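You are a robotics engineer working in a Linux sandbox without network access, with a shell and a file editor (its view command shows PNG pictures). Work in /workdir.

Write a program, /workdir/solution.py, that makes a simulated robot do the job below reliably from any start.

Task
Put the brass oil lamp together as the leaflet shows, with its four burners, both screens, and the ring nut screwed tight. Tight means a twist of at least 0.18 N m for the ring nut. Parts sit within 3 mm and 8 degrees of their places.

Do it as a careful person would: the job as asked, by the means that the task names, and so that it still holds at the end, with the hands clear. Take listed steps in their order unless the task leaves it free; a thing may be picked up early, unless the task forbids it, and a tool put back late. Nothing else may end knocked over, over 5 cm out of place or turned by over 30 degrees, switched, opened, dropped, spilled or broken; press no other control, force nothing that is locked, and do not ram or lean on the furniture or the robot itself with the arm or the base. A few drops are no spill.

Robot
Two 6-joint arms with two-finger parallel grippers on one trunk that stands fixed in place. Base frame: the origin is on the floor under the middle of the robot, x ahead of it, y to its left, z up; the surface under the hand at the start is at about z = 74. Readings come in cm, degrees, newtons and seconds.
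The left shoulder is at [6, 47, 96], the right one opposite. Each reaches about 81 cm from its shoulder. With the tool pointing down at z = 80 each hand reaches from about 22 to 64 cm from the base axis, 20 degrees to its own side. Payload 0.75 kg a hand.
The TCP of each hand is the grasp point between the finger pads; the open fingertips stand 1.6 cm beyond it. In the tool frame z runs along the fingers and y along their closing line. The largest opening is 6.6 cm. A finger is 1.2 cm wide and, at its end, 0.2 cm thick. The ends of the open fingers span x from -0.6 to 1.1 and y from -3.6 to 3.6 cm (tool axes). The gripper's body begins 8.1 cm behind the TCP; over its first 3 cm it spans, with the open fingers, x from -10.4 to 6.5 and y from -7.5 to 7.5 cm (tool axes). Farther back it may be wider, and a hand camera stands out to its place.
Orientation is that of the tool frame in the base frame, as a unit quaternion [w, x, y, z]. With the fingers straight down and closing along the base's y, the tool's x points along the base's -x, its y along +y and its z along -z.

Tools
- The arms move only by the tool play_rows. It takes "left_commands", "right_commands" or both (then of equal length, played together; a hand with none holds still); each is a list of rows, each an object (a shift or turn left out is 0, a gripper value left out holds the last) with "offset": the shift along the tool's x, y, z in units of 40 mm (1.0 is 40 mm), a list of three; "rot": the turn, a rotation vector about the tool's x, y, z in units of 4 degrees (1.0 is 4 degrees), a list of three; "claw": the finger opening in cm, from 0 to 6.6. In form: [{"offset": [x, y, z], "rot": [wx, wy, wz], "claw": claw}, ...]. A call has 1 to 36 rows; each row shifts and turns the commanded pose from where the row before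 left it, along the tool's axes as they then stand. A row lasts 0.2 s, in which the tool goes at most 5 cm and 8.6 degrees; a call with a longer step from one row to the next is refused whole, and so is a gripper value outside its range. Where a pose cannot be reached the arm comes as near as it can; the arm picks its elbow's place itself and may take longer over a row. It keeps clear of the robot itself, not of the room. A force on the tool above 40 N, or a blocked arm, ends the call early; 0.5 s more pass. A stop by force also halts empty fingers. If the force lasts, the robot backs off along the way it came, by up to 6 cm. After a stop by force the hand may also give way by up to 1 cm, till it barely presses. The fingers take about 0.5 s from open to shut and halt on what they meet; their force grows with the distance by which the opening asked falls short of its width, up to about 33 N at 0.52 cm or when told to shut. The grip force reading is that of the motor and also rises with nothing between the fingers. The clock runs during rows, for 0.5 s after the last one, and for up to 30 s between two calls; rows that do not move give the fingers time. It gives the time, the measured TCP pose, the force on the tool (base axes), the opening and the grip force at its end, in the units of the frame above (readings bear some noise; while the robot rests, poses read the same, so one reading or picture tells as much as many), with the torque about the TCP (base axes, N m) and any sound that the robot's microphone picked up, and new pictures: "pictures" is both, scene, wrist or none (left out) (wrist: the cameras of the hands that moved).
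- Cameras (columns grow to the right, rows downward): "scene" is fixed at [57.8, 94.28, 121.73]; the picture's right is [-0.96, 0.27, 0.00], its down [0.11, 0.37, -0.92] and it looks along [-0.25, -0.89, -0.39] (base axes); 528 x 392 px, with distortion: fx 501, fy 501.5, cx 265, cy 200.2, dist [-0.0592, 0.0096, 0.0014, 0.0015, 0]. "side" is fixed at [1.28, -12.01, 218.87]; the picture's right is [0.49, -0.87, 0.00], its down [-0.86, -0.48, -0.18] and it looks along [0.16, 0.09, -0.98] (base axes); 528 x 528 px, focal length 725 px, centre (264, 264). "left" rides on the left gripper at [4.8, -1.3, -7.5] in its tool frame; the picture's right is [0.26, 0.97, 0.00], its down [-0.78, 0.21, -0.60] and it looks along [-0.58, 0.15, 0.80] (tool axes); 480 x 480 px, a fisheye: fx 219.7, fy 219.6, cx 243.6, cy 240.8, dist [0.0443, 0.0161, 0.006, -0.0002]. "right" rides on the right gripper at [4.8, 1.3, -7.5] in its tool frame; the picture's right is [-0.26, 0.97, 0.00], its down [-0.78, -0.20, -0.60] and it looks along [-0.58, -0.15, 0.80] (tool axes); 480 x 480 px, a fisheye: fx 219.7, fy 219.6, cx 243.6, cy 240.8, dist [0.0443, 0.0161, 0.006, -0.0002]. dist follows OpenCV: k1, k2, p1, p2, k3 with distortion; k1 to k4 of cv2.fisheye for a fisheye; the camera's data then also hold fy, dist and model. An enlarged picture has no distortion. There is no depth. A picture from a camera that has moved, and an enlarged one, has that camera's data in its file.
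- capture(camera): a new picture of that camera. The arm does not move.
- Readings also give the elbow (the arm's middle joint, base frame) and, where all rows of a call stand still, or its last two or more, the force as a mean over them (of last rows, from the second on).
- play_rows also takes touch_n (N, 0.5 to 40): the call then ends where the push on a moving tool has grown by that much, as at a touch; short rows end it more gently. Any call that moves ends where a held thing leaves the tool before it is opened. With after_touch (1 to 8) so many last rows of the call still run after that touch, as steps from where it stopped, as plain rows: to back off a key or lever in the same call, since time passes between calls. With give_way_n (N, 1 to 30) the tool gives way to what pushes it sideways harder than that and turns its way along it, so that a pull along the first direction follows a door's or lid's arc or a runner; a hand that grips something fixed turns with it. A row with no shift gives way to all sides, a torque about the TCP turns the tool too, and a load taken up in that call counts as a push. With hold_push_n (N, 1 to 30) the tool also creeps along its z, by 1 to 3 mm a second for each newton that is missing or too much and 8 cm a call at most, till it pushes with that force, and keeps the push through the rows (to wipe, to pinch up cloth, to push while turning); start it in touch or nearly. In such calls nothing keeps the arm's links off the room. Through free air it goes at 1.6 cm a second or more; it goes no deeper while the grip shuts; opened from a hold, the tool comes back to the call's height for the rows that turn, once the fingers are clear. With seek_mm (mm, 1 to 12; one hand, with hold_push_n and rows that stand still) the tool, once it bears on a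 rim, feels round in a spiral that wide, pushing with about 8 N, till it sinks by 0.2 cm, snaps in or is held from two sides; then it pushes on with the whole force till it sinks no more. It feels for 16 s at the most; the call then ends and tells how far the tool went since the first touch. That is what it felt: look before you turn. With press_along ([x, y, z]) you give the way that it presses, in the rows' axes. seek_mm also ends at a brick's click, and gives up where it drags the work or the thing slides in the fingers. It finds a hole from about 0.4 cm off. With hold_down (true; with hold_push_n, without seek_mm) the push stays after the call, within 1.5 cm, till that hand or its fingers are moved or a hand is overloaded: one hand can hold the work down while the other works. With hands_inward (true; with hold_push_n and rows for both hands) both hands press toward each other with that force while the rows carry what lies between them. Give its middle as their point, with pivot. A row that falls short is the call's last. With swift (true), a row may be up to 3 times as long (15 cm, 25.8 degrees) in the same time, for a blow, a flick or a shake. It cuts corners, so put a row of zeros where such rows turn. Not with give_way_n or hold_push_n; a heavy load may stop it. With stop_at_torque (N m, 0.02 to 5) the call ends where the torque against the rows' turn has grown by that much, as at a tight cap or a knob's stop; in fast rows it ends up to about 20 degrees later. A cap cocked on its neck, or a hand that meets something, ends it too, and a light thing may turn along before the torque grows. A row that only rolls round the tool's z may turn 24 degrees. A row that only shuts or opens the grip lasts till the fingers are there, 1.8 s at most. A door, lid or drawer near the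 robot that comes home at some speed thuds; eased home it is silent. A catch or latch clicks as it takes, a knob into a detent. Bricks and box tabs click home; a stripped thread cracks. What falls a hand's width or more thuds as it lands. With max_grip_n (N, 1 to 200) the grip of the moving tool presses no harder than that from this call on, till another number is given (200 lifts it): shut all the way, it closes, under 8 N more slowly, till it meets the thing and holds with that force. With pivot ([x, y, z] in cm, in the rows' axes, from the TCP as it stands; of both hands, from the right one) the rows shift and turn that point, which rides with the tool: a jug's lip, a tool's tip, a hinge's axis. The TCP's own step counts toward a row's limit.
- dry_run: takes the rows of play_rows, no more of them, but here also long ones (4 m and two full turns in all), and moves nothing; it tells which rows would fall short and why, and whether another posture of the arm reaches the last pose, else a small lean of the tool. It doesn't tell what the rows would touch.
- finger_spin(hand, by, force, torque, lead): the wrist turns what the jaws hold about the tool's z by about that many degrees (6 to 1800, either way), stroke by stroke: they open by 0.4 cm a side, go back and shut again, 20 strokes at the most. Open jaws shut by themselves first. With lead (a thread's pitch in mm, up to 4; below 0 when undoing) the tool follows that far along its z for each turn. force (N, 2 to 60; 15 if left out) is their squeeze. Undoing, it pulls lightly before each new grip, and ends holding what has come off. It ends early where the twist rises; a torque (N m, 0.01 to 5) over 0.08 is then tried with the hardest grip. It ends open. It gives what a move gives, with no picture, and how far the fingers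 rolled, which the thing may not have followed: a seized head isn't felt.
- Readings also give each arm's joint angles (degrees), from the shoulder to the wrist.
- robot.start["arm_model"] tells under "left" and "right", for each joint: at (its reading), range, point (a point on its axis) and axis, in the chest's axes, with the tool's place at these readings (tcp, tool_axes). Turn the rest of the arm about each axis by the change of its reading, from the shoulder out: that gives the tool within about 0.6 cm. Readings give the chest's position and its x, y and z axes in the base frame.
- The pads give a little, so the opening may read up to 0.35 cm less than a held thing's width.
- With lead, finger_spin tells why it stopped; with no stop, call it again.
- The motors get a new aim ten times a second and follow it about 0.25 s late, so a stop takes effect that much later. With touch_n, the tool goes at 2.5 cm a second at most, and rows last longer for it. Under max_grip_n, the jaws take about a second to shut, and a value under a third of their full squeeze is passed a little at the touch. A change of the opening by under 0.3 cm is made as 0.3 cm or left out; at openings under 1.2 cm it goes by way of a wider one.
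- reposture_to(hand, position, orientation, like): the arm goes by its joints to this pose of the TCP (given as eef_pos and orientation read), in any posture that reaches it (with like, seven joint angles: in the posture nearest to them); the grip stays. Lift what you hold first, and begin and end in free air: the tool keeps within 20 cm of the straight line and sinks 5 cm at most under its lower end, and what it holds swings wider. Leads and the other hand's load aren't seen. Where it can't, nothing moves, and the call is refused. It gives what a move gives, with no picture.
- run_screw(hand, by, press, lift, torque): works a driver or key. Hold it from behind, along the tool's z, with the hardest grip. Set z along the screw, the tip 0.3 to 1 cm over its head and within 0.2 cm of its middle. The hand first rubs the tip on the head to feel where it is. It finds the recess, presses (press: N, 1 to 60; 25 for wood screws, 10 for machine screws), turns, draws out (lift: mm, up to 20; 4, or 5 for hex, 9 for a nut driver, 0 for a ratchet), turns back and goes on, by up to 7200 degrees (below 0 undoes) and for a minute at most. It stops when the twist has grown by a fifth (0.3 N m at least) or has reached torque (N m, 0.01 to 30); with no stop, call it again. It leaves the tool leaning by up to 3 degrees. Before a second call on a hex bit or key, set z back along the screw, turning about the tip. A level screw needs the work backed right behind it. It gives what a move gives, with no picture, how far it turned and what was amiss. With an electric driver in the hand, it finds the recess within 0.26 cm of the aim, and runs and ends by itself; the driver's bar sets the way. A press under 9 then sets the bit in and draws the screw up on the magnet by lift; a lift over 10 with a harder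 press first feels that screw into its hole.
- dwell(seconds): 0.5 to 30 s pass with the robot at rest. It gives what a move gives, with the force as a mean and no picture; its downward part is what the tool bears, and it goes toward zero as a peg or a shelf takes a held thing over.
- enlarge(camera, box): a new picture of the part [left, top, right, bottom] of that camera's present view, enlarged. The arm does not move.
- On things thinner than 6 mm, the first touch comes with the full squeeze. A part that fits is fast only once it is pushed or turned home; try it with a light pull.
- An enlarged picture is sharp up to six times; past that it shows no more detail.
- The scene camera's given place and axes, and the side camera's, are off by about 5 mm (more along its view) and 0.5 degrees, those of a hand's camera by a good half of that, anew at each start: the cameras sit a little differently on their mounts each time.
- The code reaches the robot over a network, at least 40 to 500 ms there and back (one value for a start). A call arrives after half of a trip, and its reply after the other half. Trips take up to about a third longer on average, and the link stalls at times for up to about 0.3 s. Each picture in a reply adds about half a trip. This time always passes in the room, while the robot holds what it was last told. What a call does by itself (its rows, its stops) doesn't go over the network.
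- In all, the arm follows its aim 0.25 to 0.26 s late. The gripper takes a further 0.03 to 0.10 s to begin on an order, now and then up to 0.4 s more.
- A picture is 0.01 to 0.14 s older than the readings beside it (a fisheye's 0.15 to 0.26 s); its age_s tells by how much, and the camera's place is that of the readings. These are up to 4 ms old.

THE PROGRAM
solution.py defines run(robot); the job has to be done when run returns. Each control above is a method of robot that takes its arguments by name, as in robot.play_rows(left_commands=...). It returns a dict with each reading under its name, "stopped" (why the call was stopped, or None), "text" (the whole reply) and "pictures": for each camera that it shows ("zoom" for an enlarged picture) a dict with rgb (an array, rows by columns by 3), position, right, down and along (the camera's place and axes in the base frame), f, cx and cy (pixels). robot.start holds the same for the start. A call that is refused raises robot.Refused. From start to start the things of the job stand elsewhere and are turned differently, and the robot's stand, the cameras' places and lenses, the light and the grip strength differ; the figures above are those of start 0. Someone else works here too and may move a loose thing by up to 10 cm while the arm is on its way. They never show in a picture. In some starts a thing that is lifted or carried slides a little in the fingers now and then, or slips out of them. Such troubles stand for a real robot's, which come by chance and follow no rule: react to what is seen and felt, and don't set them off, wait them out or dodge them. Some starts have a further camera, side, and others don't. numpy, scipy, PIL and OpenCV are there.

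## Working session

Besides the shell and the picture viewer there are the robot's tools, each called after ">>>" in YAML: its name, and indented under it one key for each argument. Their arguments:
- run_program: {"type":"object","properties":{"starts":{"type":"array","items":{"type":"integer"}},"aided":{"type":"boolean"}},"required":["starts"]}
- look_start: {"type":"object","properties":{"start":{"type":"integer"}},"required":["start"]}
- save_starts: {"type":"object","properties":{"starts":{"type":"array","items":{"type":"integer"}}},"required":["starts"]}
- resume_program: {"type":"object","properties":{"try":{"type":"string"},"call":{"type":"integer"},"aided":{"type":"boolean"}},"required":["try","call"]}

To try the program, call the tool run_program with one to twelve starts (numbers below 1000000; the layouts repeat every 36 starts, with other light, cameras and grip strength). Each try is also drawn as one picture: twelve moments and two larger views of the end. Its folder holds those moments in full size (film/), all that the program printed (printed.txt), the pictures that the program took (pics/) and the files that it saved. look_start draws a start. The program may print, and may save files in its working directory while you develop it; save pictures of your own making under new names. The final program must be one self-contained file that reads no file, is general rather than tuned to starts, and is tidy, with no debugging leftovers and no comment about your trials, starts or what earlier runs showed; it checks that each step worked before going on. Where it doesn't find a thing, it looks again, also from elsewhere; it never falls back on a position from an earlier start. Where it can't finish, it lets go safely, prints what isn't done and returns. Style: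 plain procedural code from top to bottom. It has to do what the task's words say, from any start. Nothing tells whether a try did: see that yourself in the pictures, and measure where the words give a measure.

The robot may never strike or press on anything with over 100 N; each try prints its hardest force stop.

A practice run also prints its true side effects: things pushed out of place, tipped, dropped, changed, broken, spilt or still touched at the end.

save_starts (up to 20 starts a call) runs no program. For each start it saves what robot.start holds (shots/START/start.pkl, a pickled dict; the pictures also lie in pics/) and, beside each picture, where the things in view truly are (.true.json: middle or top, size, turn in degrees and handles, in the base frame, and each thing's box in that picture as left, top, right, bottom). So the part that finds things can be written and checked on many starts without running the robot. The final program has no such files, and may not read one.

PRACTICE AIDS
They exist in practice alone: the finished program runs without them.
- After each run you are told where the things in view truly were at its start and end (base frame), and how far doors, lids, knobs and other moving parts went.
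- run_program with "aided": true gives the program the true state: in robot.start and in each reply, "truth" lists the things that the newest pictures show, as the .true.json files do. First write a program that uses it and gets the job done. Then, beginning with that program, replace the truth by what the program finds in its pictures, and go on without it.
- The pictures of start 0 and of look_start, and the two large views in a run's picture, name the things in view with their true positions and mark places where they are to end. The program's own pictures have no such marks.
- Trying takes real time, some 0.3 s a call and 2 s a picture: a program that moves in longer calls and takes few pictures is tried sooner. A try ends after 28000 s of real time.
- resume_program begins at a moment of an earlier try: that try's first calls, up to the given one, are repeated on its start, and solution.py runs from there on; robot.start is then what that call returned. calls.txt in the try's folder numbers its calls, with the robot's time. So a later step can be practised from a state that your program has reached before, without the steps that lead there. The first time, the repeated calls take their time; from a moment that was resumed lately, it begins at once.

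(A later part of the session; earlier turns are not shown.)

```bash
cd /workdir; ls; ls src dev runs; wc -l src/*.py; cat src/build.sh; cat src/a_geometry.py
```

```text
dev
pics
runs
shots
solution.py
src
start0
dev:
P1.pkl
camerr.pkl
e1.py
e2.py
e3.py
f1.py
f2.py
f3.py
f4.py
f5.py
f6.py
f7.py
f8.py
fit_bracket.png
fit_burner.png
fit_dish.png
fit_font.png
fit_foot.png
fit_lid.png
fit_nut.png
fit_spacer.png
fit_stem.png
g.png
g1.py
g2.png
grid.py
h1.py
j1.py
j2.py
j3.py
j4.py
j5.py
k1.py
k2.py
kin.py
lay.png
leaf.png
lib.py
m_scene.png
m_side.png
models0.py
mont.py
o1.txt
o2.txt
p1.py
p2.py
p3.py
replay.py
truth.py
vis0.py

runs:
003_start4
004_start4
005_start1
006_start1
006_start3
006_start5
007_start5
008_start11
008_start13
008_start2
008_start7
009_start0
009_start7
010_start0
010_start7
011_start0
011_start1
012_start0
012_start1
013_start0
013_start1
013_start2
014_start0
014_start1
015_start0
015_start1
015_start2
015_start3
016_start1
016_start2
016_start8
017_start3
018_start3

src:
a_geometry.py
b_filter.py
build.sh
c_vision.py
d_motion.py
e_survey.py
f_plan.py
g_handle.py
x_cal.py
x_hand.py
x_j1.py
x_j2.py
x_survey.py
x_t1.py
x_t2.py
z_debug.py
  245 src/a_geometry.py
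  114 src/b_filter.py
  283 src/c_vision.py
  231 src/d_motion.py
  196 src/e_survey.py
  246 src/f_plan.py
  219 src/g_handle.py
   44 src/x_cal.py
   13 src/x_hand.py
   14 src/x_j1.py
   21 src/x_j2.py
    7 src/x_survey.py
   17 src/x_t1.py
   38 src/x_t2.py
   83 src/z_debug.py
 1771 total
#!/bin/bash
cd /workdir/src; cat [a-h]_*.py > /workdir/solution.py
if [ -n "$1" ]; then cat z_debug.py $1 >> /workdir/solution.py; fi
python -c "import ast;ast.parse(open('/workdir/solution.py').read())"; wc -l /workdir/solution.py
"""Puts the brass oil lamp together with two arms and their hand cameras.

Lengths are in cm and angles in radians unless degrees are named. Poses are 4 x 4 matrices.
One Kalman filter holds the arms' joint offsets, the camera mounts and the pose of every part;
it is fed by fitting the parts' outlines to the edges in enlarged pictures.
"""
import cv2
import numpy as np
from scipy.spatial.transform import Rotation

TABLE = 74.0
HANDS = ("left", "right")
OTHER = {"left": "right", "right": "left"}
OPEN = 6.6


class Trouble(Exception):
    """A step did not work out."""


# ---------------------------------------------------------------- poses

def rot_x(a):
    return np.array([[1, 0, 0], [0, np.cos(a), -np.sin(a)], [0, np.sin(a), np.cos(a)]])


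def rot_y(a):
    return np.array([[np.cos(a), 0, np.sin(a)], [0, 1, 0], [-np.sin(a), 0, np.cos(a)]])


def rot_z(a):
    return np.array([[np.cos(a), -np.sin(a), 0], [np.sin(a), np.cos(a), 0], [0, 0, 1]])


def rotation(vector):
    return cv2.Rodrigues(np.array(vector, float))[0]


def rotation_vector(matrix):
    return Rotation.from_matrix(matrix).as_rotvec()


def frame(position=(0, 0, 0), axes=np.eye(3)):
    pose = np.eye(4)
    pose[:3, :3], pose[:3, 3] = axes, position
    return pose


def inverse(pose):
    return frame(-pose[:3, :3].T @ pose[:3, 3], pose[:3, :3].T)


def apply(pose, points):
    return np.asarray(points) @ pose[:3, :3].T + pose[:3, 3]


def nudged(pose, twist):
    """The pose shifted by twist[:3] and turned about its own origin by twist[3:]."""
    return frame(pose[:3, 3] + twist[:3], rotation(twist[3:]) @ pose[:3, :3])


def difference(to, start):
    return np.r_[to[:3, 3] - start[:3, 3], rotation_vector(to[:3, :3] @ start[:3, :3].T)]


def raised(pose, height):
    return frame(pose[:3, 3] + (0, 0, height), pose[:3, :3])


def turned(degrees):
    return frame(axes=rot_z(np.radians(degrees)))


def pointing(azimuth, tilt):
    """Tool axes that lean by tilt degrees from straight down toward the azimuth, the jaws level."""
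    return rot_z(np.radians(azimuth)) @ rot_y(np.pi - np.radians(tilt))


def heading(vector):
    return np.degrees(np.arctan2(vector[1], vector[0]))


def angle_between(a, b):
    return np.degrees(np.arccos(np.clip(unit(a) @ unit(b), -1, 1)))


def unit(vectors):
    return vectors / (np.linalg.norm(vectors, axis=-1, keepdims=True) + 1e-12)


def length(vector):
    return float(np.linalg.norm(vector))


# ---------------------------------------------------------------- arms

SHOULDER = {"left": np.array([6.0, 47, 96]), "right": np.array([6.0, -47, 96])}
UPPER_ARM, FOREARM, WRIST_TO_TCP, ELBOW_BEND = 30.59, 30.0, 19.97, np.radians(11.31)
LOWEST = np.radians([-150, -100, 20, -150, 12, -171])
HIGHEST = np.radians([150, 69.3, 170, 150, 123, 171])


def arm_frames(hand, q):
    """The frames of the six joints, and last that of the tool."""
    waist = rot_z(q[0])
    elbow = SHOULDER[hand] + waist @ rot_y(q[1] + ELBOW_BEND)[:, 2] * UPPER_ARM
    forearm = waist @ rot_y(q[1] + q[2])
    wrist = elbow + forearm[:, 2] * FOREARM
    rolled = forearm @ rot_z(q[3])
    tool = rolled @ rot_y(q[4]) @ rot_z(q[5])
    points = np.array([SHOULDER[hand], SHOULDER[hand], elbow, elbow, wrist, wrist])
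    axes = np.array([waist[:, 2], waist[:, 1], waist[:, 1], forearm[:, 2], rolled[:, 1], tool[:, 2]])
    return points, axes, frame(wrist + tool[:, 2] * WRIST_TO_TCP, tool)


def forward(hand, q):
    return arm_frames(hand, q)[2]


def solve_joints(hand, tool):
    """Joint angles for a tool pose, or None if the wrist is too far away."""
    wrist = tool[:3, 3] - tool[:3, 2] * WRIST_TO_TCP - SHOULDER[hand]
    reach = length(wrist)
    if not 5 < reach < UPPER_ARM + FOREARM:
        return None
    waist = np.arctan2(wrist[1], wrist[0])
    at_shoulder = np.arccos((UPPER_ARM ** 2 + reach ** 2 - FOREARM ** 2) / (2 * UPPER_ARM * reach))
    at_elbow = np.arccos((UPPER_ARM ** 2 + FOREARM ** 2 - reach ** 2) / (2 * UPPER_ARM * FOREARM))
    shoulder = np.arctan2(np.hypot(wrist[0], wrist[1]), wrist[2]) - at_shoulder - ELBOW_BEND
    elbow = np.pi - at_elbow + ELBOW_BEND
    rest = (rot_z(waist) @ rot_y(shoulder + elbow)).T @ tool[:3, :3]
    return np.array([waist, shoulder, elbow, np.arctan2(rest[1, 2], rest[0, 2]),
                     np.arccos(np.clip(rest[2, 2], -1, 1)), np.arctan2(rest[2, 1], -rest[2, 0])])


# ---------------------------------------------------------------- shapes

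def lathe(profile, sides=32, at=(0, 0, 0)):
    angles = np.arange(sides) * 2 * np.pi / sides
    return np.array([np.c_[r * np.cos(angles), r * np.sin(angles), np.full(sides, z)] for r, z in profile]) + at


def bored(profile, sides=32):
    """A turned part with the hole for the lamp's rod."""
    return lathe([(0.44, 1), (0.44, 0), *profile, (0.44, profile[-1][1]), (0.44, 1)], sides)


def prism(sections):
    """Rectangles (x0, x1, y0, y1) stacked at heights z."""
    return np.array([[(x1, y1, z), (x0, y1, z), (x0, y0, z), (x1, y0, z)] for x0, x1, y0, y1, z in sections], float)


def block(x0, x1, y0, y1, z0, z1):
    x, y = (x0 + x1) / 2, (y0 + y1) / 2
    return prism([(x, x, y, y, z0), (x0, x1, y0, y1, z0), (x0, x1, y0, y1, z1), (x, x, y, y, z1)])


def beam(sections):
    """A bar along x with sections (x, half width, bottom, top)."""
    return np.array([[(x, w, low), (x, w, high), (x, -w, high), (x, -w, low)] for x, w, low, high in sections], float)


def copies(solids, count):
    return [solid @ rot_z(2 * np.pi * k / count).T for k in range(count) for solid in solids]


def mesh(*solids):
    """Quads, edges and surface points of solids that are given as stacked rings."""
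    vertices, faces, edges, beside = [], [], [], []
    for rings in solids:
        count, n = rings.shape[:2]
        first_vertex, first_face = len(vertices), len(faces)
        closed = np.allclose(rings[0], rings[-1])
        vertices += list(rings.reshape(-1, 3))
        for i in range(count - 1):
            for j in range(n):
                a, b, face = first_vertex + i * n + j, first_vertex + i * n + (j + 1) % n, first_face + i * n + j
                faces.append((a, b, b + n, a + n))
                edges.append((a, a + n))
                beside.append((face, first_face + i * n + (j - 1) % n))
                if i or closed:
                    edges.append((a, b))
                    beside.append((face, first_face + (i - 1) % (count - 1) * n + j))
    vertices, faces, edges, beside = map(np.array, (vertices, faces, edges, beside))
    quads = vertices[faces]
    areas = np.cross(quads[:, 2] - quads[:, 0], quads[:, 3] - quads[:, 1]) / 2
    normals, sizes = unit(areas), np.cumsum(np.linalg.norm(areas, axis=1))
    chosen = quads[np.searchsorted(sizes, np.linspace(0, sizes[-1], 402)[1:-1])]
    s, t = (np.arange(400)[:, None] * k % 1 for k in (0.755, 0.570))
    cloud = (chosen[:, 0] * (1 - s) + chosen[:, 1] * s) * (1 - t) + (chosen[:, 3] * (1 - s) + chosen[:, 2] * s) * t
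    middle = (vertices.max(0) + vertices.min(0)) / 2
    return {"vertices": vertices, "faces": faces, "edges": edges, "beside": beside, "normals": normals,
            "centres": quads.mean(1), "sharp": (normals[beside[:, 0]] * normals[beside[:, 1]]).sum(1) < 0.7,
            "cloud": cloud, "middle": middle, "radius": np.linalg.norm(vertices - middle, axis=1).max()}


ROD_TOP, SOCKET_RADIUS, SLOT_RADIUS = 21.1, 6.2, 7.5
SCREEN_HALF = [(0.8, 1.65), (2.0, 2.2), (2.8, 4.0), (2.7, 6.0), (1.4, 6.95)]
SCREEN_RIM = np.array(SCREEN_HALF + [(0, 7.3)] + [(-y, z) for y, z in SCREEN_HALF[::-1]])
SHAPES = {
    "foot": mesh(lathe([(0, 0), (6.2, 0), (6.2, 0.55), (1.6, 1.75), (1.6, 2.55), (0.39, 2.55)], 48),
                 lathe([(0.39, 2.55), (0.39, 8), (0.39, 14), (0.39, 20.65), (0.19, ROD_TOP), (0, ROD_TOP)], 16)),
    "stem": mesh(bored([(1.5, 0), (1.5, 0.39), (1.05, 0.75), (1.58, 1.29), (1.79, 1.84), (1.65, 2.6),
                        (0.83, 3.84), (1.39, 4.2), (1.39, 4.5)])),
    "dish": mesh(bored([(2, 0), (7.59, 0.7), (7.59, 0.92), (1.4, 0.7), (1.4, 2.4)], 48)),
    "font": mesh(bored([(1.6, 0), (2.79, 0.66), (3.3, 2.05), (2.88, 2.92), (2.2, 3.3), (2.2, 4.2)]),
                 *copies([lathe([(0, 1.78), (0.95, 1.78), (0.95, 3.1), (0.5, 3.1), (0.5, 2), (0, 2)], 20,
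                                (SOCKET_RADIUS, 0, 0)),
                          beam([(2.4, 0.95, 0.77, 2.68), (5.45, 0.7, 1.61, 2.81)])], 4)),
    "lid": mesh(bored([(2.4, 0), (2.4, 0.8), (2.2, 1.14), (1.56, 1.56), (0.8, 1.75), (0.5, 1.8)])),
    "bracket": mesh(bored([(1.2, 0), (1.2, 1.5)]),
                    *copies([prism([(-a, a, -b, b, z) for a, b, z in [(0, 0, 0), (0.58, 1.18, 0), (0.58, 1.18, 1.41),
                                    (0.26, 0.86, 1.41), (0.26, 0.86, 0.3), (0, 0, 0.3)]]) + (SLOT_RADIUS, 0, 0),
                             beam([(1.1, 0.45, 0.05, 0.98), (6.92, 0.45, 0.05, 0.98)])], 2)),
    "spacer": mesh(bored([(1.1, 0), (1.1, 0.29), (0.9, 0.58), (1.39, 0.9), (1.39, 1.8), (0.9, 2.12),
                          (1.1, 2.41), (1.1, 2.7)])),
    "nut": mesh(lathe([(0, 1), (0.38, 1), (0.38, 0.2), (0.59, 0), (1.2, 0), (1.2, 1.5), (0.58, 2.08), (0, 2.08)], 12),
                lathe([(1.77 + 0.345 * np.cos(a), 0.345 * np.sin(a)) for a in np.linspace(0, 2 * np.pi, 13)], 28)
                @ rot_x(np.pi / 2).T + (0, 0, 3.9)),
    "burner": mesh(lathe([(0, 0), (0.29, 0), (0.46, 0.2), (0.46, 1.1), (0.8, 1.1), (0.8, 2.2), (0.45, 2.5),
                          (0.26, 2.5), (0.26, 3.08), (0.18, 3.2), (0, 3.2)], 24)),
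    "screen": mesh(np.array([np.c_[np.full(11, x), (SCREEN_RIM - (0, 4.5)) * k + (0, 4.5)]
                             for x, k in [(-0.15, 0), (-0.15, 1), (0.15, 1), (0.15, 0)]]),
                   block(-0.19, 0.19, -0.8, 0.8, 0, 2.2),
                   lathe([(0, -0.2), (0.8, -0.2), (0.8, 0.2), (0, 0.2)], 16) @ rot_y(np.pi / 2).T + (0, 0, 4.6)),
    "holder": mesh(block(-5.75, 5.75, -9.25, 9.25, 0, 1.7)),
    "leaflet": mesh(prism([(x, x + 0.3, -21, 21, z) for x, z in [(0, 0), (6, 8.8), (12, 17.6), (18, 26.5)]])),
}
ROUND = ("foot", "stem", "dish", "lid", "spacer", "burner")
COLOURS = {"lid": "copper", "screen": "screen", "holder": "wood", "leaflet": "paper", "fingers": "dark"}

# A finger as sections (x0, x1, inner face, outer face, z) in the tool frame, and the rest of the hand as boxes.
FINGER = [(-2.4, 2.2, 0.8, 2.9, -8.1), (-2.7, 3.1, 0.75, 2.9, -6.1), (-2.5, 3.0, 0.68, 2.9, -5.3),
          (-2.13, 2.0, 0.56, 2.67, -4.0), (-0.11, 0.89, -0.01, 0.17, 1.6), (0.39, 0.39, 0.08, 0.08, 1.6)]
HAND_BOXES = [(-2.2, 2.2, -7.5, 7.5, -11, -8.1), (2, 6.5, -2.5, 2.5, -10, -7.3), (-10.2, -2, -2.4, 2.4, -11, -9.3),
              (-11.5, -2, -2.4, 2.4, -15, -11), (-3.8, 3.3, -3.3, 3.3, -23, -8.5)]


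def fingers(width, sections):
    one = prism([(x0, x1, width / 2 + y0, width / 2 + y1, z) for x0, x1, y0, y1, z in sections])
    return [one, (one * (1, -1, 1))[:, ::-1]]


def kind(name):
    return name.split()[0]
```

```bash
cd /workdir; cat src/b_filter.py src/d_motion.py
```

```text
# ---------------------------------------------------------------- what is known, and how well

NODES = {}   # name -> parent, pose in the parent's frame, and the six places it has in COVARIANCE
ARMS = {}    # hand -> readings, joint offsets and the pose last commanded
COVARIANCE = np.zeros((6 * 30, 6 * 30))
STRAY = np.r_[[0.12] * 3, np.radians([0.2] * 3)]   # what joint offsets leave unexplained of a tool's pose


def spread(x, y, z, about_x, about_y, about_z):
    return np.r_[x, y, z, np.radians([about_x, about_y, about_z])]


def pose_of(name):
    if name is None:
        return np.eye(4)
    node = NODES[name]
    if kind(name) == "joints":
        arm = ARMS[name.split()[1]]
        return forward(name.split()[1], arm["joints"] + arm["offsets"])
    return pose_of(node["parent"]) @ node["pose"]


def put(name, parent, pose, deviation):
    """Believe a thing to be at a pose in the room, tied to a parent, with deviations in the parent's axes."""
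    used = {node["index"].start for other, node in NODES.items() if other != name}
    first = next(i for i in range(0, len(COVARIANCE), 6) if i not in used)
    index = slice(first, first + 6)
    NODES[name] = {"parent": parent, "pose": inverse(pose_of(parent)) @ pose, "index": index}
    COVARIANCE[index, :] = COVARIANCE[:, index] = 0
    loosen(name, deviation)


def loosen(name, deviation):
    index = NODES[name]["index"]
    COVARIANCE[index, index] += np.diag(np.square(deviation))


def sensitivity(name, point):
    """How the filter's unknowns shift and turn a point that rides with the node."""
    matrix = np.zeros((6, len(COVARIANCE)))
    while name is not None:
        node = NODES[name]
        if kind(name) == "joints":
            arm = ARMS[name.split()[1]]
            points, axes, _ = arm_frames(name.split()[1], arm["joints"] + arm["offsets"])
            matrix[:, node["index"]] = np.c_[np.cross(axes, point - points), axes].T
        else:
            axes = pose_of(node["parent"])[:3, :3]
            lever = np.cross(axes.T, point - pose_of(name)[:3, 3]).T
            matrix[:, node["index"]] = np.block([[axes, lever], [np.zeros((3, 3)), axes]])
        name = node["parent"]
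    return matrix


def believe(fit):
    """Take a fit into the filter."""
    cross = COVARIANCE @ fit["sensitivity"].T
    gain = np.linalg.inv(np.eye(6) + fit["information"] @ fit["sensitivity"] @ cross)
    change = cross @ gain @ fit["pull"]
    COVARIANCE[:] -= cross @ gain @ fit["information"] @ cross.T
    COVARIANCE[:] = (COVARIANCE + COVARIANCE.T) / 2
    for name, node in NODES.items():
        if kind(name) == "joints":
            ARMS[name.split()[1]]["offsets"] += change[node["index"]]
        else:
            node["pose"] = nudged(node["pose"], change[node["index"]])


def read_tool(reply, hand):
    w, x, y, z = reply[hand + "_orientation"]
    return frame(reply[hand + "_eef_pos"], Rotation.from_quat([x, y, z, w]).as_matrix())


def note(reply):
    """Take over the readings. The farther an arm has moved, the less its last stray still holds."""
    for hand, arm in ARMS.items():
        joints = solve_joints(hand, read_tool(reply, hand))
        moved = np.abs(joints - arm["joints"]) @ (1, 1, 1, 0.4, 0.4, 0.2)
        kept = np.exp(-moved / 1.5 - min(10 * moved, 0.04))
        node = NODES[hand]
        node["pose"] = nudged(np.eye(4), kept * difference(node["pose"], np.eye(4)))
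        COVARIANCE[node["index"], :] *= kept
        COVARIANCE[:, node["index"]] *= kept
        loosen(hand, STRAY * np.sqrt(1 - kept ** 2))
        arm.update(joints=joints, width=reply[hand + "_gripper_width"], angles=list(reply[hand + "_joint angles"]))
    return reply


def camera_pose(picture):
    left, _, right = np.linalg.svd(np.c_[picture["right"], picture["down"], picture["along"]])
    return frame(picture["position"], left @ right)


def begin(robot):
    NODES.clear()
    ARMS.clear()
    for hand in HANDS:
        tool, picture = read_tool(robot.start, hand), robot.start["pictures"][hand]
        ARMS[hand] = {"joints": solve_joints(hand, tool), "offsets": np.zeros(6), "command": tool, "lens": picture,
                      "sense": np.zeros(6), "lag": np.zeros((2, 6))}
        put("joints " + hand, None, np.eye(4), np.radians([1.2, 1.2, 1.2, 2.5, 2.5, 3]))
        put(hand, "joints " + hand, tool, STRAY)
        put("camera " + hand, hand, camera_pose(picture), spread(0.3, 0.3, 0.3, 0.3, 0.3, 0.3))
    note(robot.start)


def things():
    return [name for name in NODES if kind(name) in SHAPES]


def held(hand):
    return next((name for name in things() if NODES[name]["parent"] == hand), None)


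# ---------------------------------------------------------------- room to move in

STAND_FRONT, STAND_TOP = 16.0, 84.0   # the slab that carries the arms


def joints_for(hand, tool):
    """The readings at which the tool truly has this pose, or None if the arm can't take it."""
    q = solve_joints(hand, tool @ inverse(NODES[hand]["pose"]))
    if q is None:
        return None
    q = q - ARMS[hand]["offsets"]
    return q if (q > LOWEST).all() and (q < HIGHEST).all() else None


def tool_at(hand, q):
    return forward(hand, q + ARMS[hand]["offsets"]) @ NODES[hand]["pose"]


def strain(q):
    """How near a posture is to the ends of the joints' ranges, and how far the wrist is twisted."""
    margins = np.degrees(np.minimum(q - LOWEST, HIGHEST - q))
    return float((np.maximum(0, 1 - margins / (20, 8, 25, 70, 20, 25)) ** 2).sum() + 0.1 * (q[3] ** 2 + q[5] ** 2))


def hand_corners(width):
    return np.concatenate([s.reshape(-1, 3) for s in fingers(width, FINGER) + [block(*b) for b in HAND_BOXES]])


def arm_points(hand):
    arm = ARMS[hand]
    joints, _, tool = arm_frames(hand, arm["joints"] + arm["offsets"])
    bones = np.r_[np.linspace(joints[2], joints[4], 10), np.linspace(joints[4], apply(tool, (0, 0, -14)), 3)]
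    around = np.concatenate([bones + 6 * sign * axis for axis in np.eye(3) for sign in (-1, 1)])
    body = mesh(*fingers(arm["width"], FINGER), *[block(*box) for box in HAND_BOXES])["cloud"]
    return np.r_[around, apply(tool, body), apply(tool, hand_corners(arm["width"]))]


def cloud_of(name, pose=None):
    return apply(pose_of(name) if pose is None else pose, SHAPES[kind(name)]["cloud"])


def obstacles(hand=None, without=()):
    """Points on all that stands on the table and, for a hand that is named, on the other arm."""
    clouds = [cloud_of(name)[::1 if SHAPES[kind(name)]["radius"] > 5 else 4] for name in things()
              if name not in without and (hand is None or NODES[name]["parent"] != hand)]
    return np.concatenate(clouds + [arm_points(OTHER[hand]) if hand else np.zeros((0, 3))])


def box_distance(points, low, high):
    return np.linalg.norm(np.maximum(np.maximum(low - points, points - high), 0), axis=-1)


def hand_distance(tool, width, points):
    """The least distance from points to a hand."""
    local = apply(inverse(tool), points)
    local = local[(np.abs(local - (-2, 0, -11)) < (13, 12, 17)).all(1)]
    if not len(local):
        return 4.0
    local[:, 1] = np.abs(local[:, 1])
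    sections = np.array(FINGER[:-1])
    x0, x1, y0, y1 = (np.interp(local[:, 2], sections[:, 4], sections[:, k]) for k in range(4))
    to_finger = box_distance(local, np.c_[x0, y0 + width / 2, 0 * x0 - 8.1], np.c_[x1, y1 + width / 2, 0 * x0 + 1.6])
    boxes = np.array(HAND_BOXES)[:, None]
    return float(min(4, to_finger.min(), box_distance(local, boxes[..., ::2], boxes[..., 1::2]).min()))


def clearance(hand, q, width, points, load=None):
    """The least distance of an arm, and of a load (shape, pose in the tool), from points, table and stand."""
    joints, _, tool = arm_frames(hand, q + ARMS[hand]["offsets"])
    corners = apply(tool, hand_corners(width))
    share = np.clip((points - joints[2]) @ (joints[4] - joints[2]) / FOREARM ** 2, 0, 1)[:, None]
    gaps = [hand_distance(tool, width, points), corners[:, 2].min() - TABLE + 0.8,
            np.linalg.norm(points - joints[2] - share * (joints[4] - joints[2]), axis=1).min() - 4]
    if load is not None:
        vertices = load[0]["vertices"]
        gaps.append(box_distance(apply(inverse(tool @ load[1]), points), vertices.min(0), vertices.max(0)).min())
        corners = np.r_[corners, apply(tool @ load[1], vertices)]
        gaps.append(corners[:, 2].min() - TABLE + 0.8)
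    return float(min(*gaps, np.maximum(corners[:, 0] - STAND_FRONT, corners[:, 2] - STAND_TOP).min() - 1))


def load_of(hand):
    name = held(hand)
    return None if name is None else (SHAPES[kind(name)], NODES[name]["pose"])


def lifted(hand, q, height):
    """The posture with the wrist higher, and drawn in toward the shoulder where it must be."""
    tool = raised(forward(hand, q), height)
    wrist = tool[:3, 3] - tool[:3, 2] * WRIST_TO_TCP - SHOULDER[hand]
    limit = max(56.0, length(wrist - (0, 0, height)))
    tool[:2, 3] -= unit(wrist[:2]) * max(0, length(wrist[:2]) - np.sqrt(max(limit ** 2 - wrist[2] ** 2, 1)))
    result = solve_joints(hand, tool)
    if result[4] < LOWEST[4] or np.abs(result - q)[3:].max() > 1.0:
        result[3:] = q[3:]
    return np.clip(result, np.minimum(LOWEST, q), np.maximum(HIGHEST, q))


def route(hand, goal):
    """Postures that lead to the goal over all that is in the way, as low as will do."""
    start, width, load, points = ARMS[hand]["joints"], ARMS[hand]["width"], load_of(hand), obstacles(hand)
    ends = [min(2.5, clearance(hand, q, width, points, load)) for q in (start, goal)]
    best, best_gap = None, -np.inf
    for level in (0, 84, 88, 92, 97, 102, 107, 112, 118):
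        up, down = ([lifted(hand, q, h) for h in np.linspace(0, max(0, level - forward(hand, q)[2, 3]), 6)]
                    for q in (start, goal))
        across = list(np.linspace(up[-1], down[-1], 3 + int(np.abs(up[-1] - down[-1]).max() / 0.06)))
        path = up + across[1:-1] + down[::-1]
        spots = np.array([forward(hand, q)[:3, 3] for q in path])
        gap = min(clearance(hand, q, width, points, load)
                  - min(2.5, *(0.8 * end - 0.1 + 0.2 * length(spot - at) for end, at in zip(ends, spots[[0, -1]])))
                  for q, spot in zip(path, spots))
        if gap > best_gap:
            best, best_gap = path, gap
        if gap >= 0:
            break
    if best_gap < -1.5:
        raise Trouble("there is no free way for the %s arm" % hand)
    return best


# ---------------------------------------------------------------- moving

WEIGHTS = {"stem": 2.1, "dish": 4.0, "font": 5.0, "lid": 1.0, "bracket": 1.0, "spacer": 0.8, "nut": 0.7}   # newtons


def trail(hand, q, sense):
    """How far the soft joints trail their commands, by weight and by friction against the sense they last moved in."""
    points, axes, tool = arm_frames(hand, q)
    at_elbow, at_hand, at_tool = (np.cross(point - points, axes)[:, 2] / 30
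                                  for point in (points[2], points[4] + 7 * tool[:3, 2], tool[:3, 3]))
    own = at_hand + at_elbow * (0, 0.75, 0, 0, 0, 0)
    load = at_tool * WEIGHTS.get(kind(held(hand) or "none"), 0)
    friction = np.abs(own) * (0, 0.37, 0, 0, 0, 0) + (0.1, 0.41, 0.38, 0.1, 0.2, 0.05)
    return np.radians(sense * friction - own * (0, 0.69, 0.4, 2, 0.8, 0) - load * (0, 0.065, 0.065, 0.3, 0.3, 0))


def send(robot, hand, aims, claw=None, **options):
    """Command a list of tool poses, one a row."""
    arm, rows, reply = ARMS[hand], [], None
    for aim in aims:
        start, way = arm["command"], difference(aim, arm["command"])
        parts = int(max(length(way[:3]) / 4.8, np.degrees(length(way[3:])) / 8.2)) + 1
        for part in range(1, parts + 1):
            target = nudged(start, way * part / parts)
            change = difference(inverse(arm["command"]) @ target, np.eye(4))
            rows.append({"offset": (change[:3] / 4).tolist(), "rot": (np.degrees(change[3:]) / 4).tolist(),
                         **({} if claw is None else {"claw": float(claw)})})
            arm["command"] = target
    for first in range(0, len(rows), 36):
        reply = note(robot.play_rows(**{hand + "_commands": rows[first:first + 36]}, **options))
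        if reply["stopped"]:
            arm.update(command=read_tool(reply, hand), sense=np.zeros(6))
            break
    return reply


def follow(robot, hand, path, speed, claw=None, free=True, **options):
    """Go through postures at a speed in cm a second, leading each joint. In free air, learn from what is missed."""
    arm = ARMS[hand]
    path = np.array([arm["joints"], *path])
    ways = np.array([difference(forward(hand, b), forward(hand, a)) for a, b in zip(path, path[1:])])
    turns = np.maximum(np.linalg.norm(ways[:, 3:], axis=1), np.abs(np.diff(path, axis=0)).max(1) * 0.7)
    marks = np.r_[0, np.cumsum(np.maximum(np.linalg.norm(ways[:, :3], axis=1) * 5 / speed, turns / 0.11) + 1e-9)]
    count = int(marks[-1] + min(2, marks[-1]) + 1)
    pace = np.cumsum(np.minimum(3, np.minimum(np.arange(1, count + 1), np.arange(count, 0, -1))))
    arm["lag"] *= np.exp(-np.abs(path[-1] - path[0]).max())
    aims, before = [], path[0]
    for q in np.array([np.interp(pace / pace[-1] * marks[-1], marks, column) for column in path.T]).T:
        arm["sense"] = np.clip(arm["sense"] + (q - before) / 0.001, -1, 1)
        learned = arm["lag"].mean(0) + arm["sense"] * (arm["lag"][1] - arm["lag"][0]) / 2
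        aims.append(forward(hand, q + trail(hand, q, arm["sense"]) + learned))
        before = q
    reply = send(robot, hand, aims + aims[-1:], claw, **options)
    if free and not reply["stopped"]:
        missed = 0.75 * np.clip(path[-1] - arm["joints"], -0.02, 0.02)
        arm["lag"] = np.clip(arm["lag"] + missed * (0.8 + 0.2 * np.outer((-1, 1), arm["sense"])), -0.02, 0.02)
    return reply


def must(reply):
    if reply["stopped"]:
        raise Trouble("the arm was stopped: %s" % reply["stopped"])
    return reply


def reach(hand, tool):
    q = joints_for(hand, tool)
    if q is None:
        raise Trouble("a pose is beyond the %s arm" % hand)
    return q


def travel(robot, hand, q, claw=None):
    must(follow(robot, hand, route(hand, q), 11 if held(hand) else 16, claw))


def slide(robot, hand, tool, speed=5, claw=None, **options):
    """Move the tool along a straight line."""
    start = pose_of(hand)
    way = difference(tool, start)
    count = int(length(way[:3]) + length(way[3:]) * 10) + 1
    path = [joints_for(hand, nudged(start, way * k / count)) for k in range(1, count)]
    return follow(robot, hand, [q for q in path if q is not None] + [reach(hand, tool)], speed, claw, **options)


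def jaws(robot, hand, width, **options):
    return send(robot, hand, [ARMS[hand]["command"]], width, **options)


def take_command(robot, hand):
    """Rows only ever say 'so much farther', so tell the arm once where it is to be."""
    arm = ARMS[hand]
    tool = forward(hand, arm["joints"])
    x, y, z, w = Rotation.from_matrix(tool[:3, :3]).as_quat()
    note(robot.reposture_to(hand=hand, position=tool[:3, 3].tolist(), orientation=[w, x, y, z], like=arm["angles"]))
    arm.update(command=tool, sense=np.zeros(6), lag=np.zeros((2, 6)))


def station(hand, x, y, z, azimuth, tilt):
    """The posture for a pose given as for the left hand, mirrored for the right."""
    side = 1 if hand == "left" else -1
    return reach(hand, frame((x, side * y, z), pointing(side * azimuth, tilt)))


def park(robot, hand):
    home = station(hand, 30, 42, 106, 0, 10)
    if np.abs(home - ARMS[hand]["joints"]).max() > 0.1:
        travel(robot, hand, home, None if held(hand) else OPEN)
```

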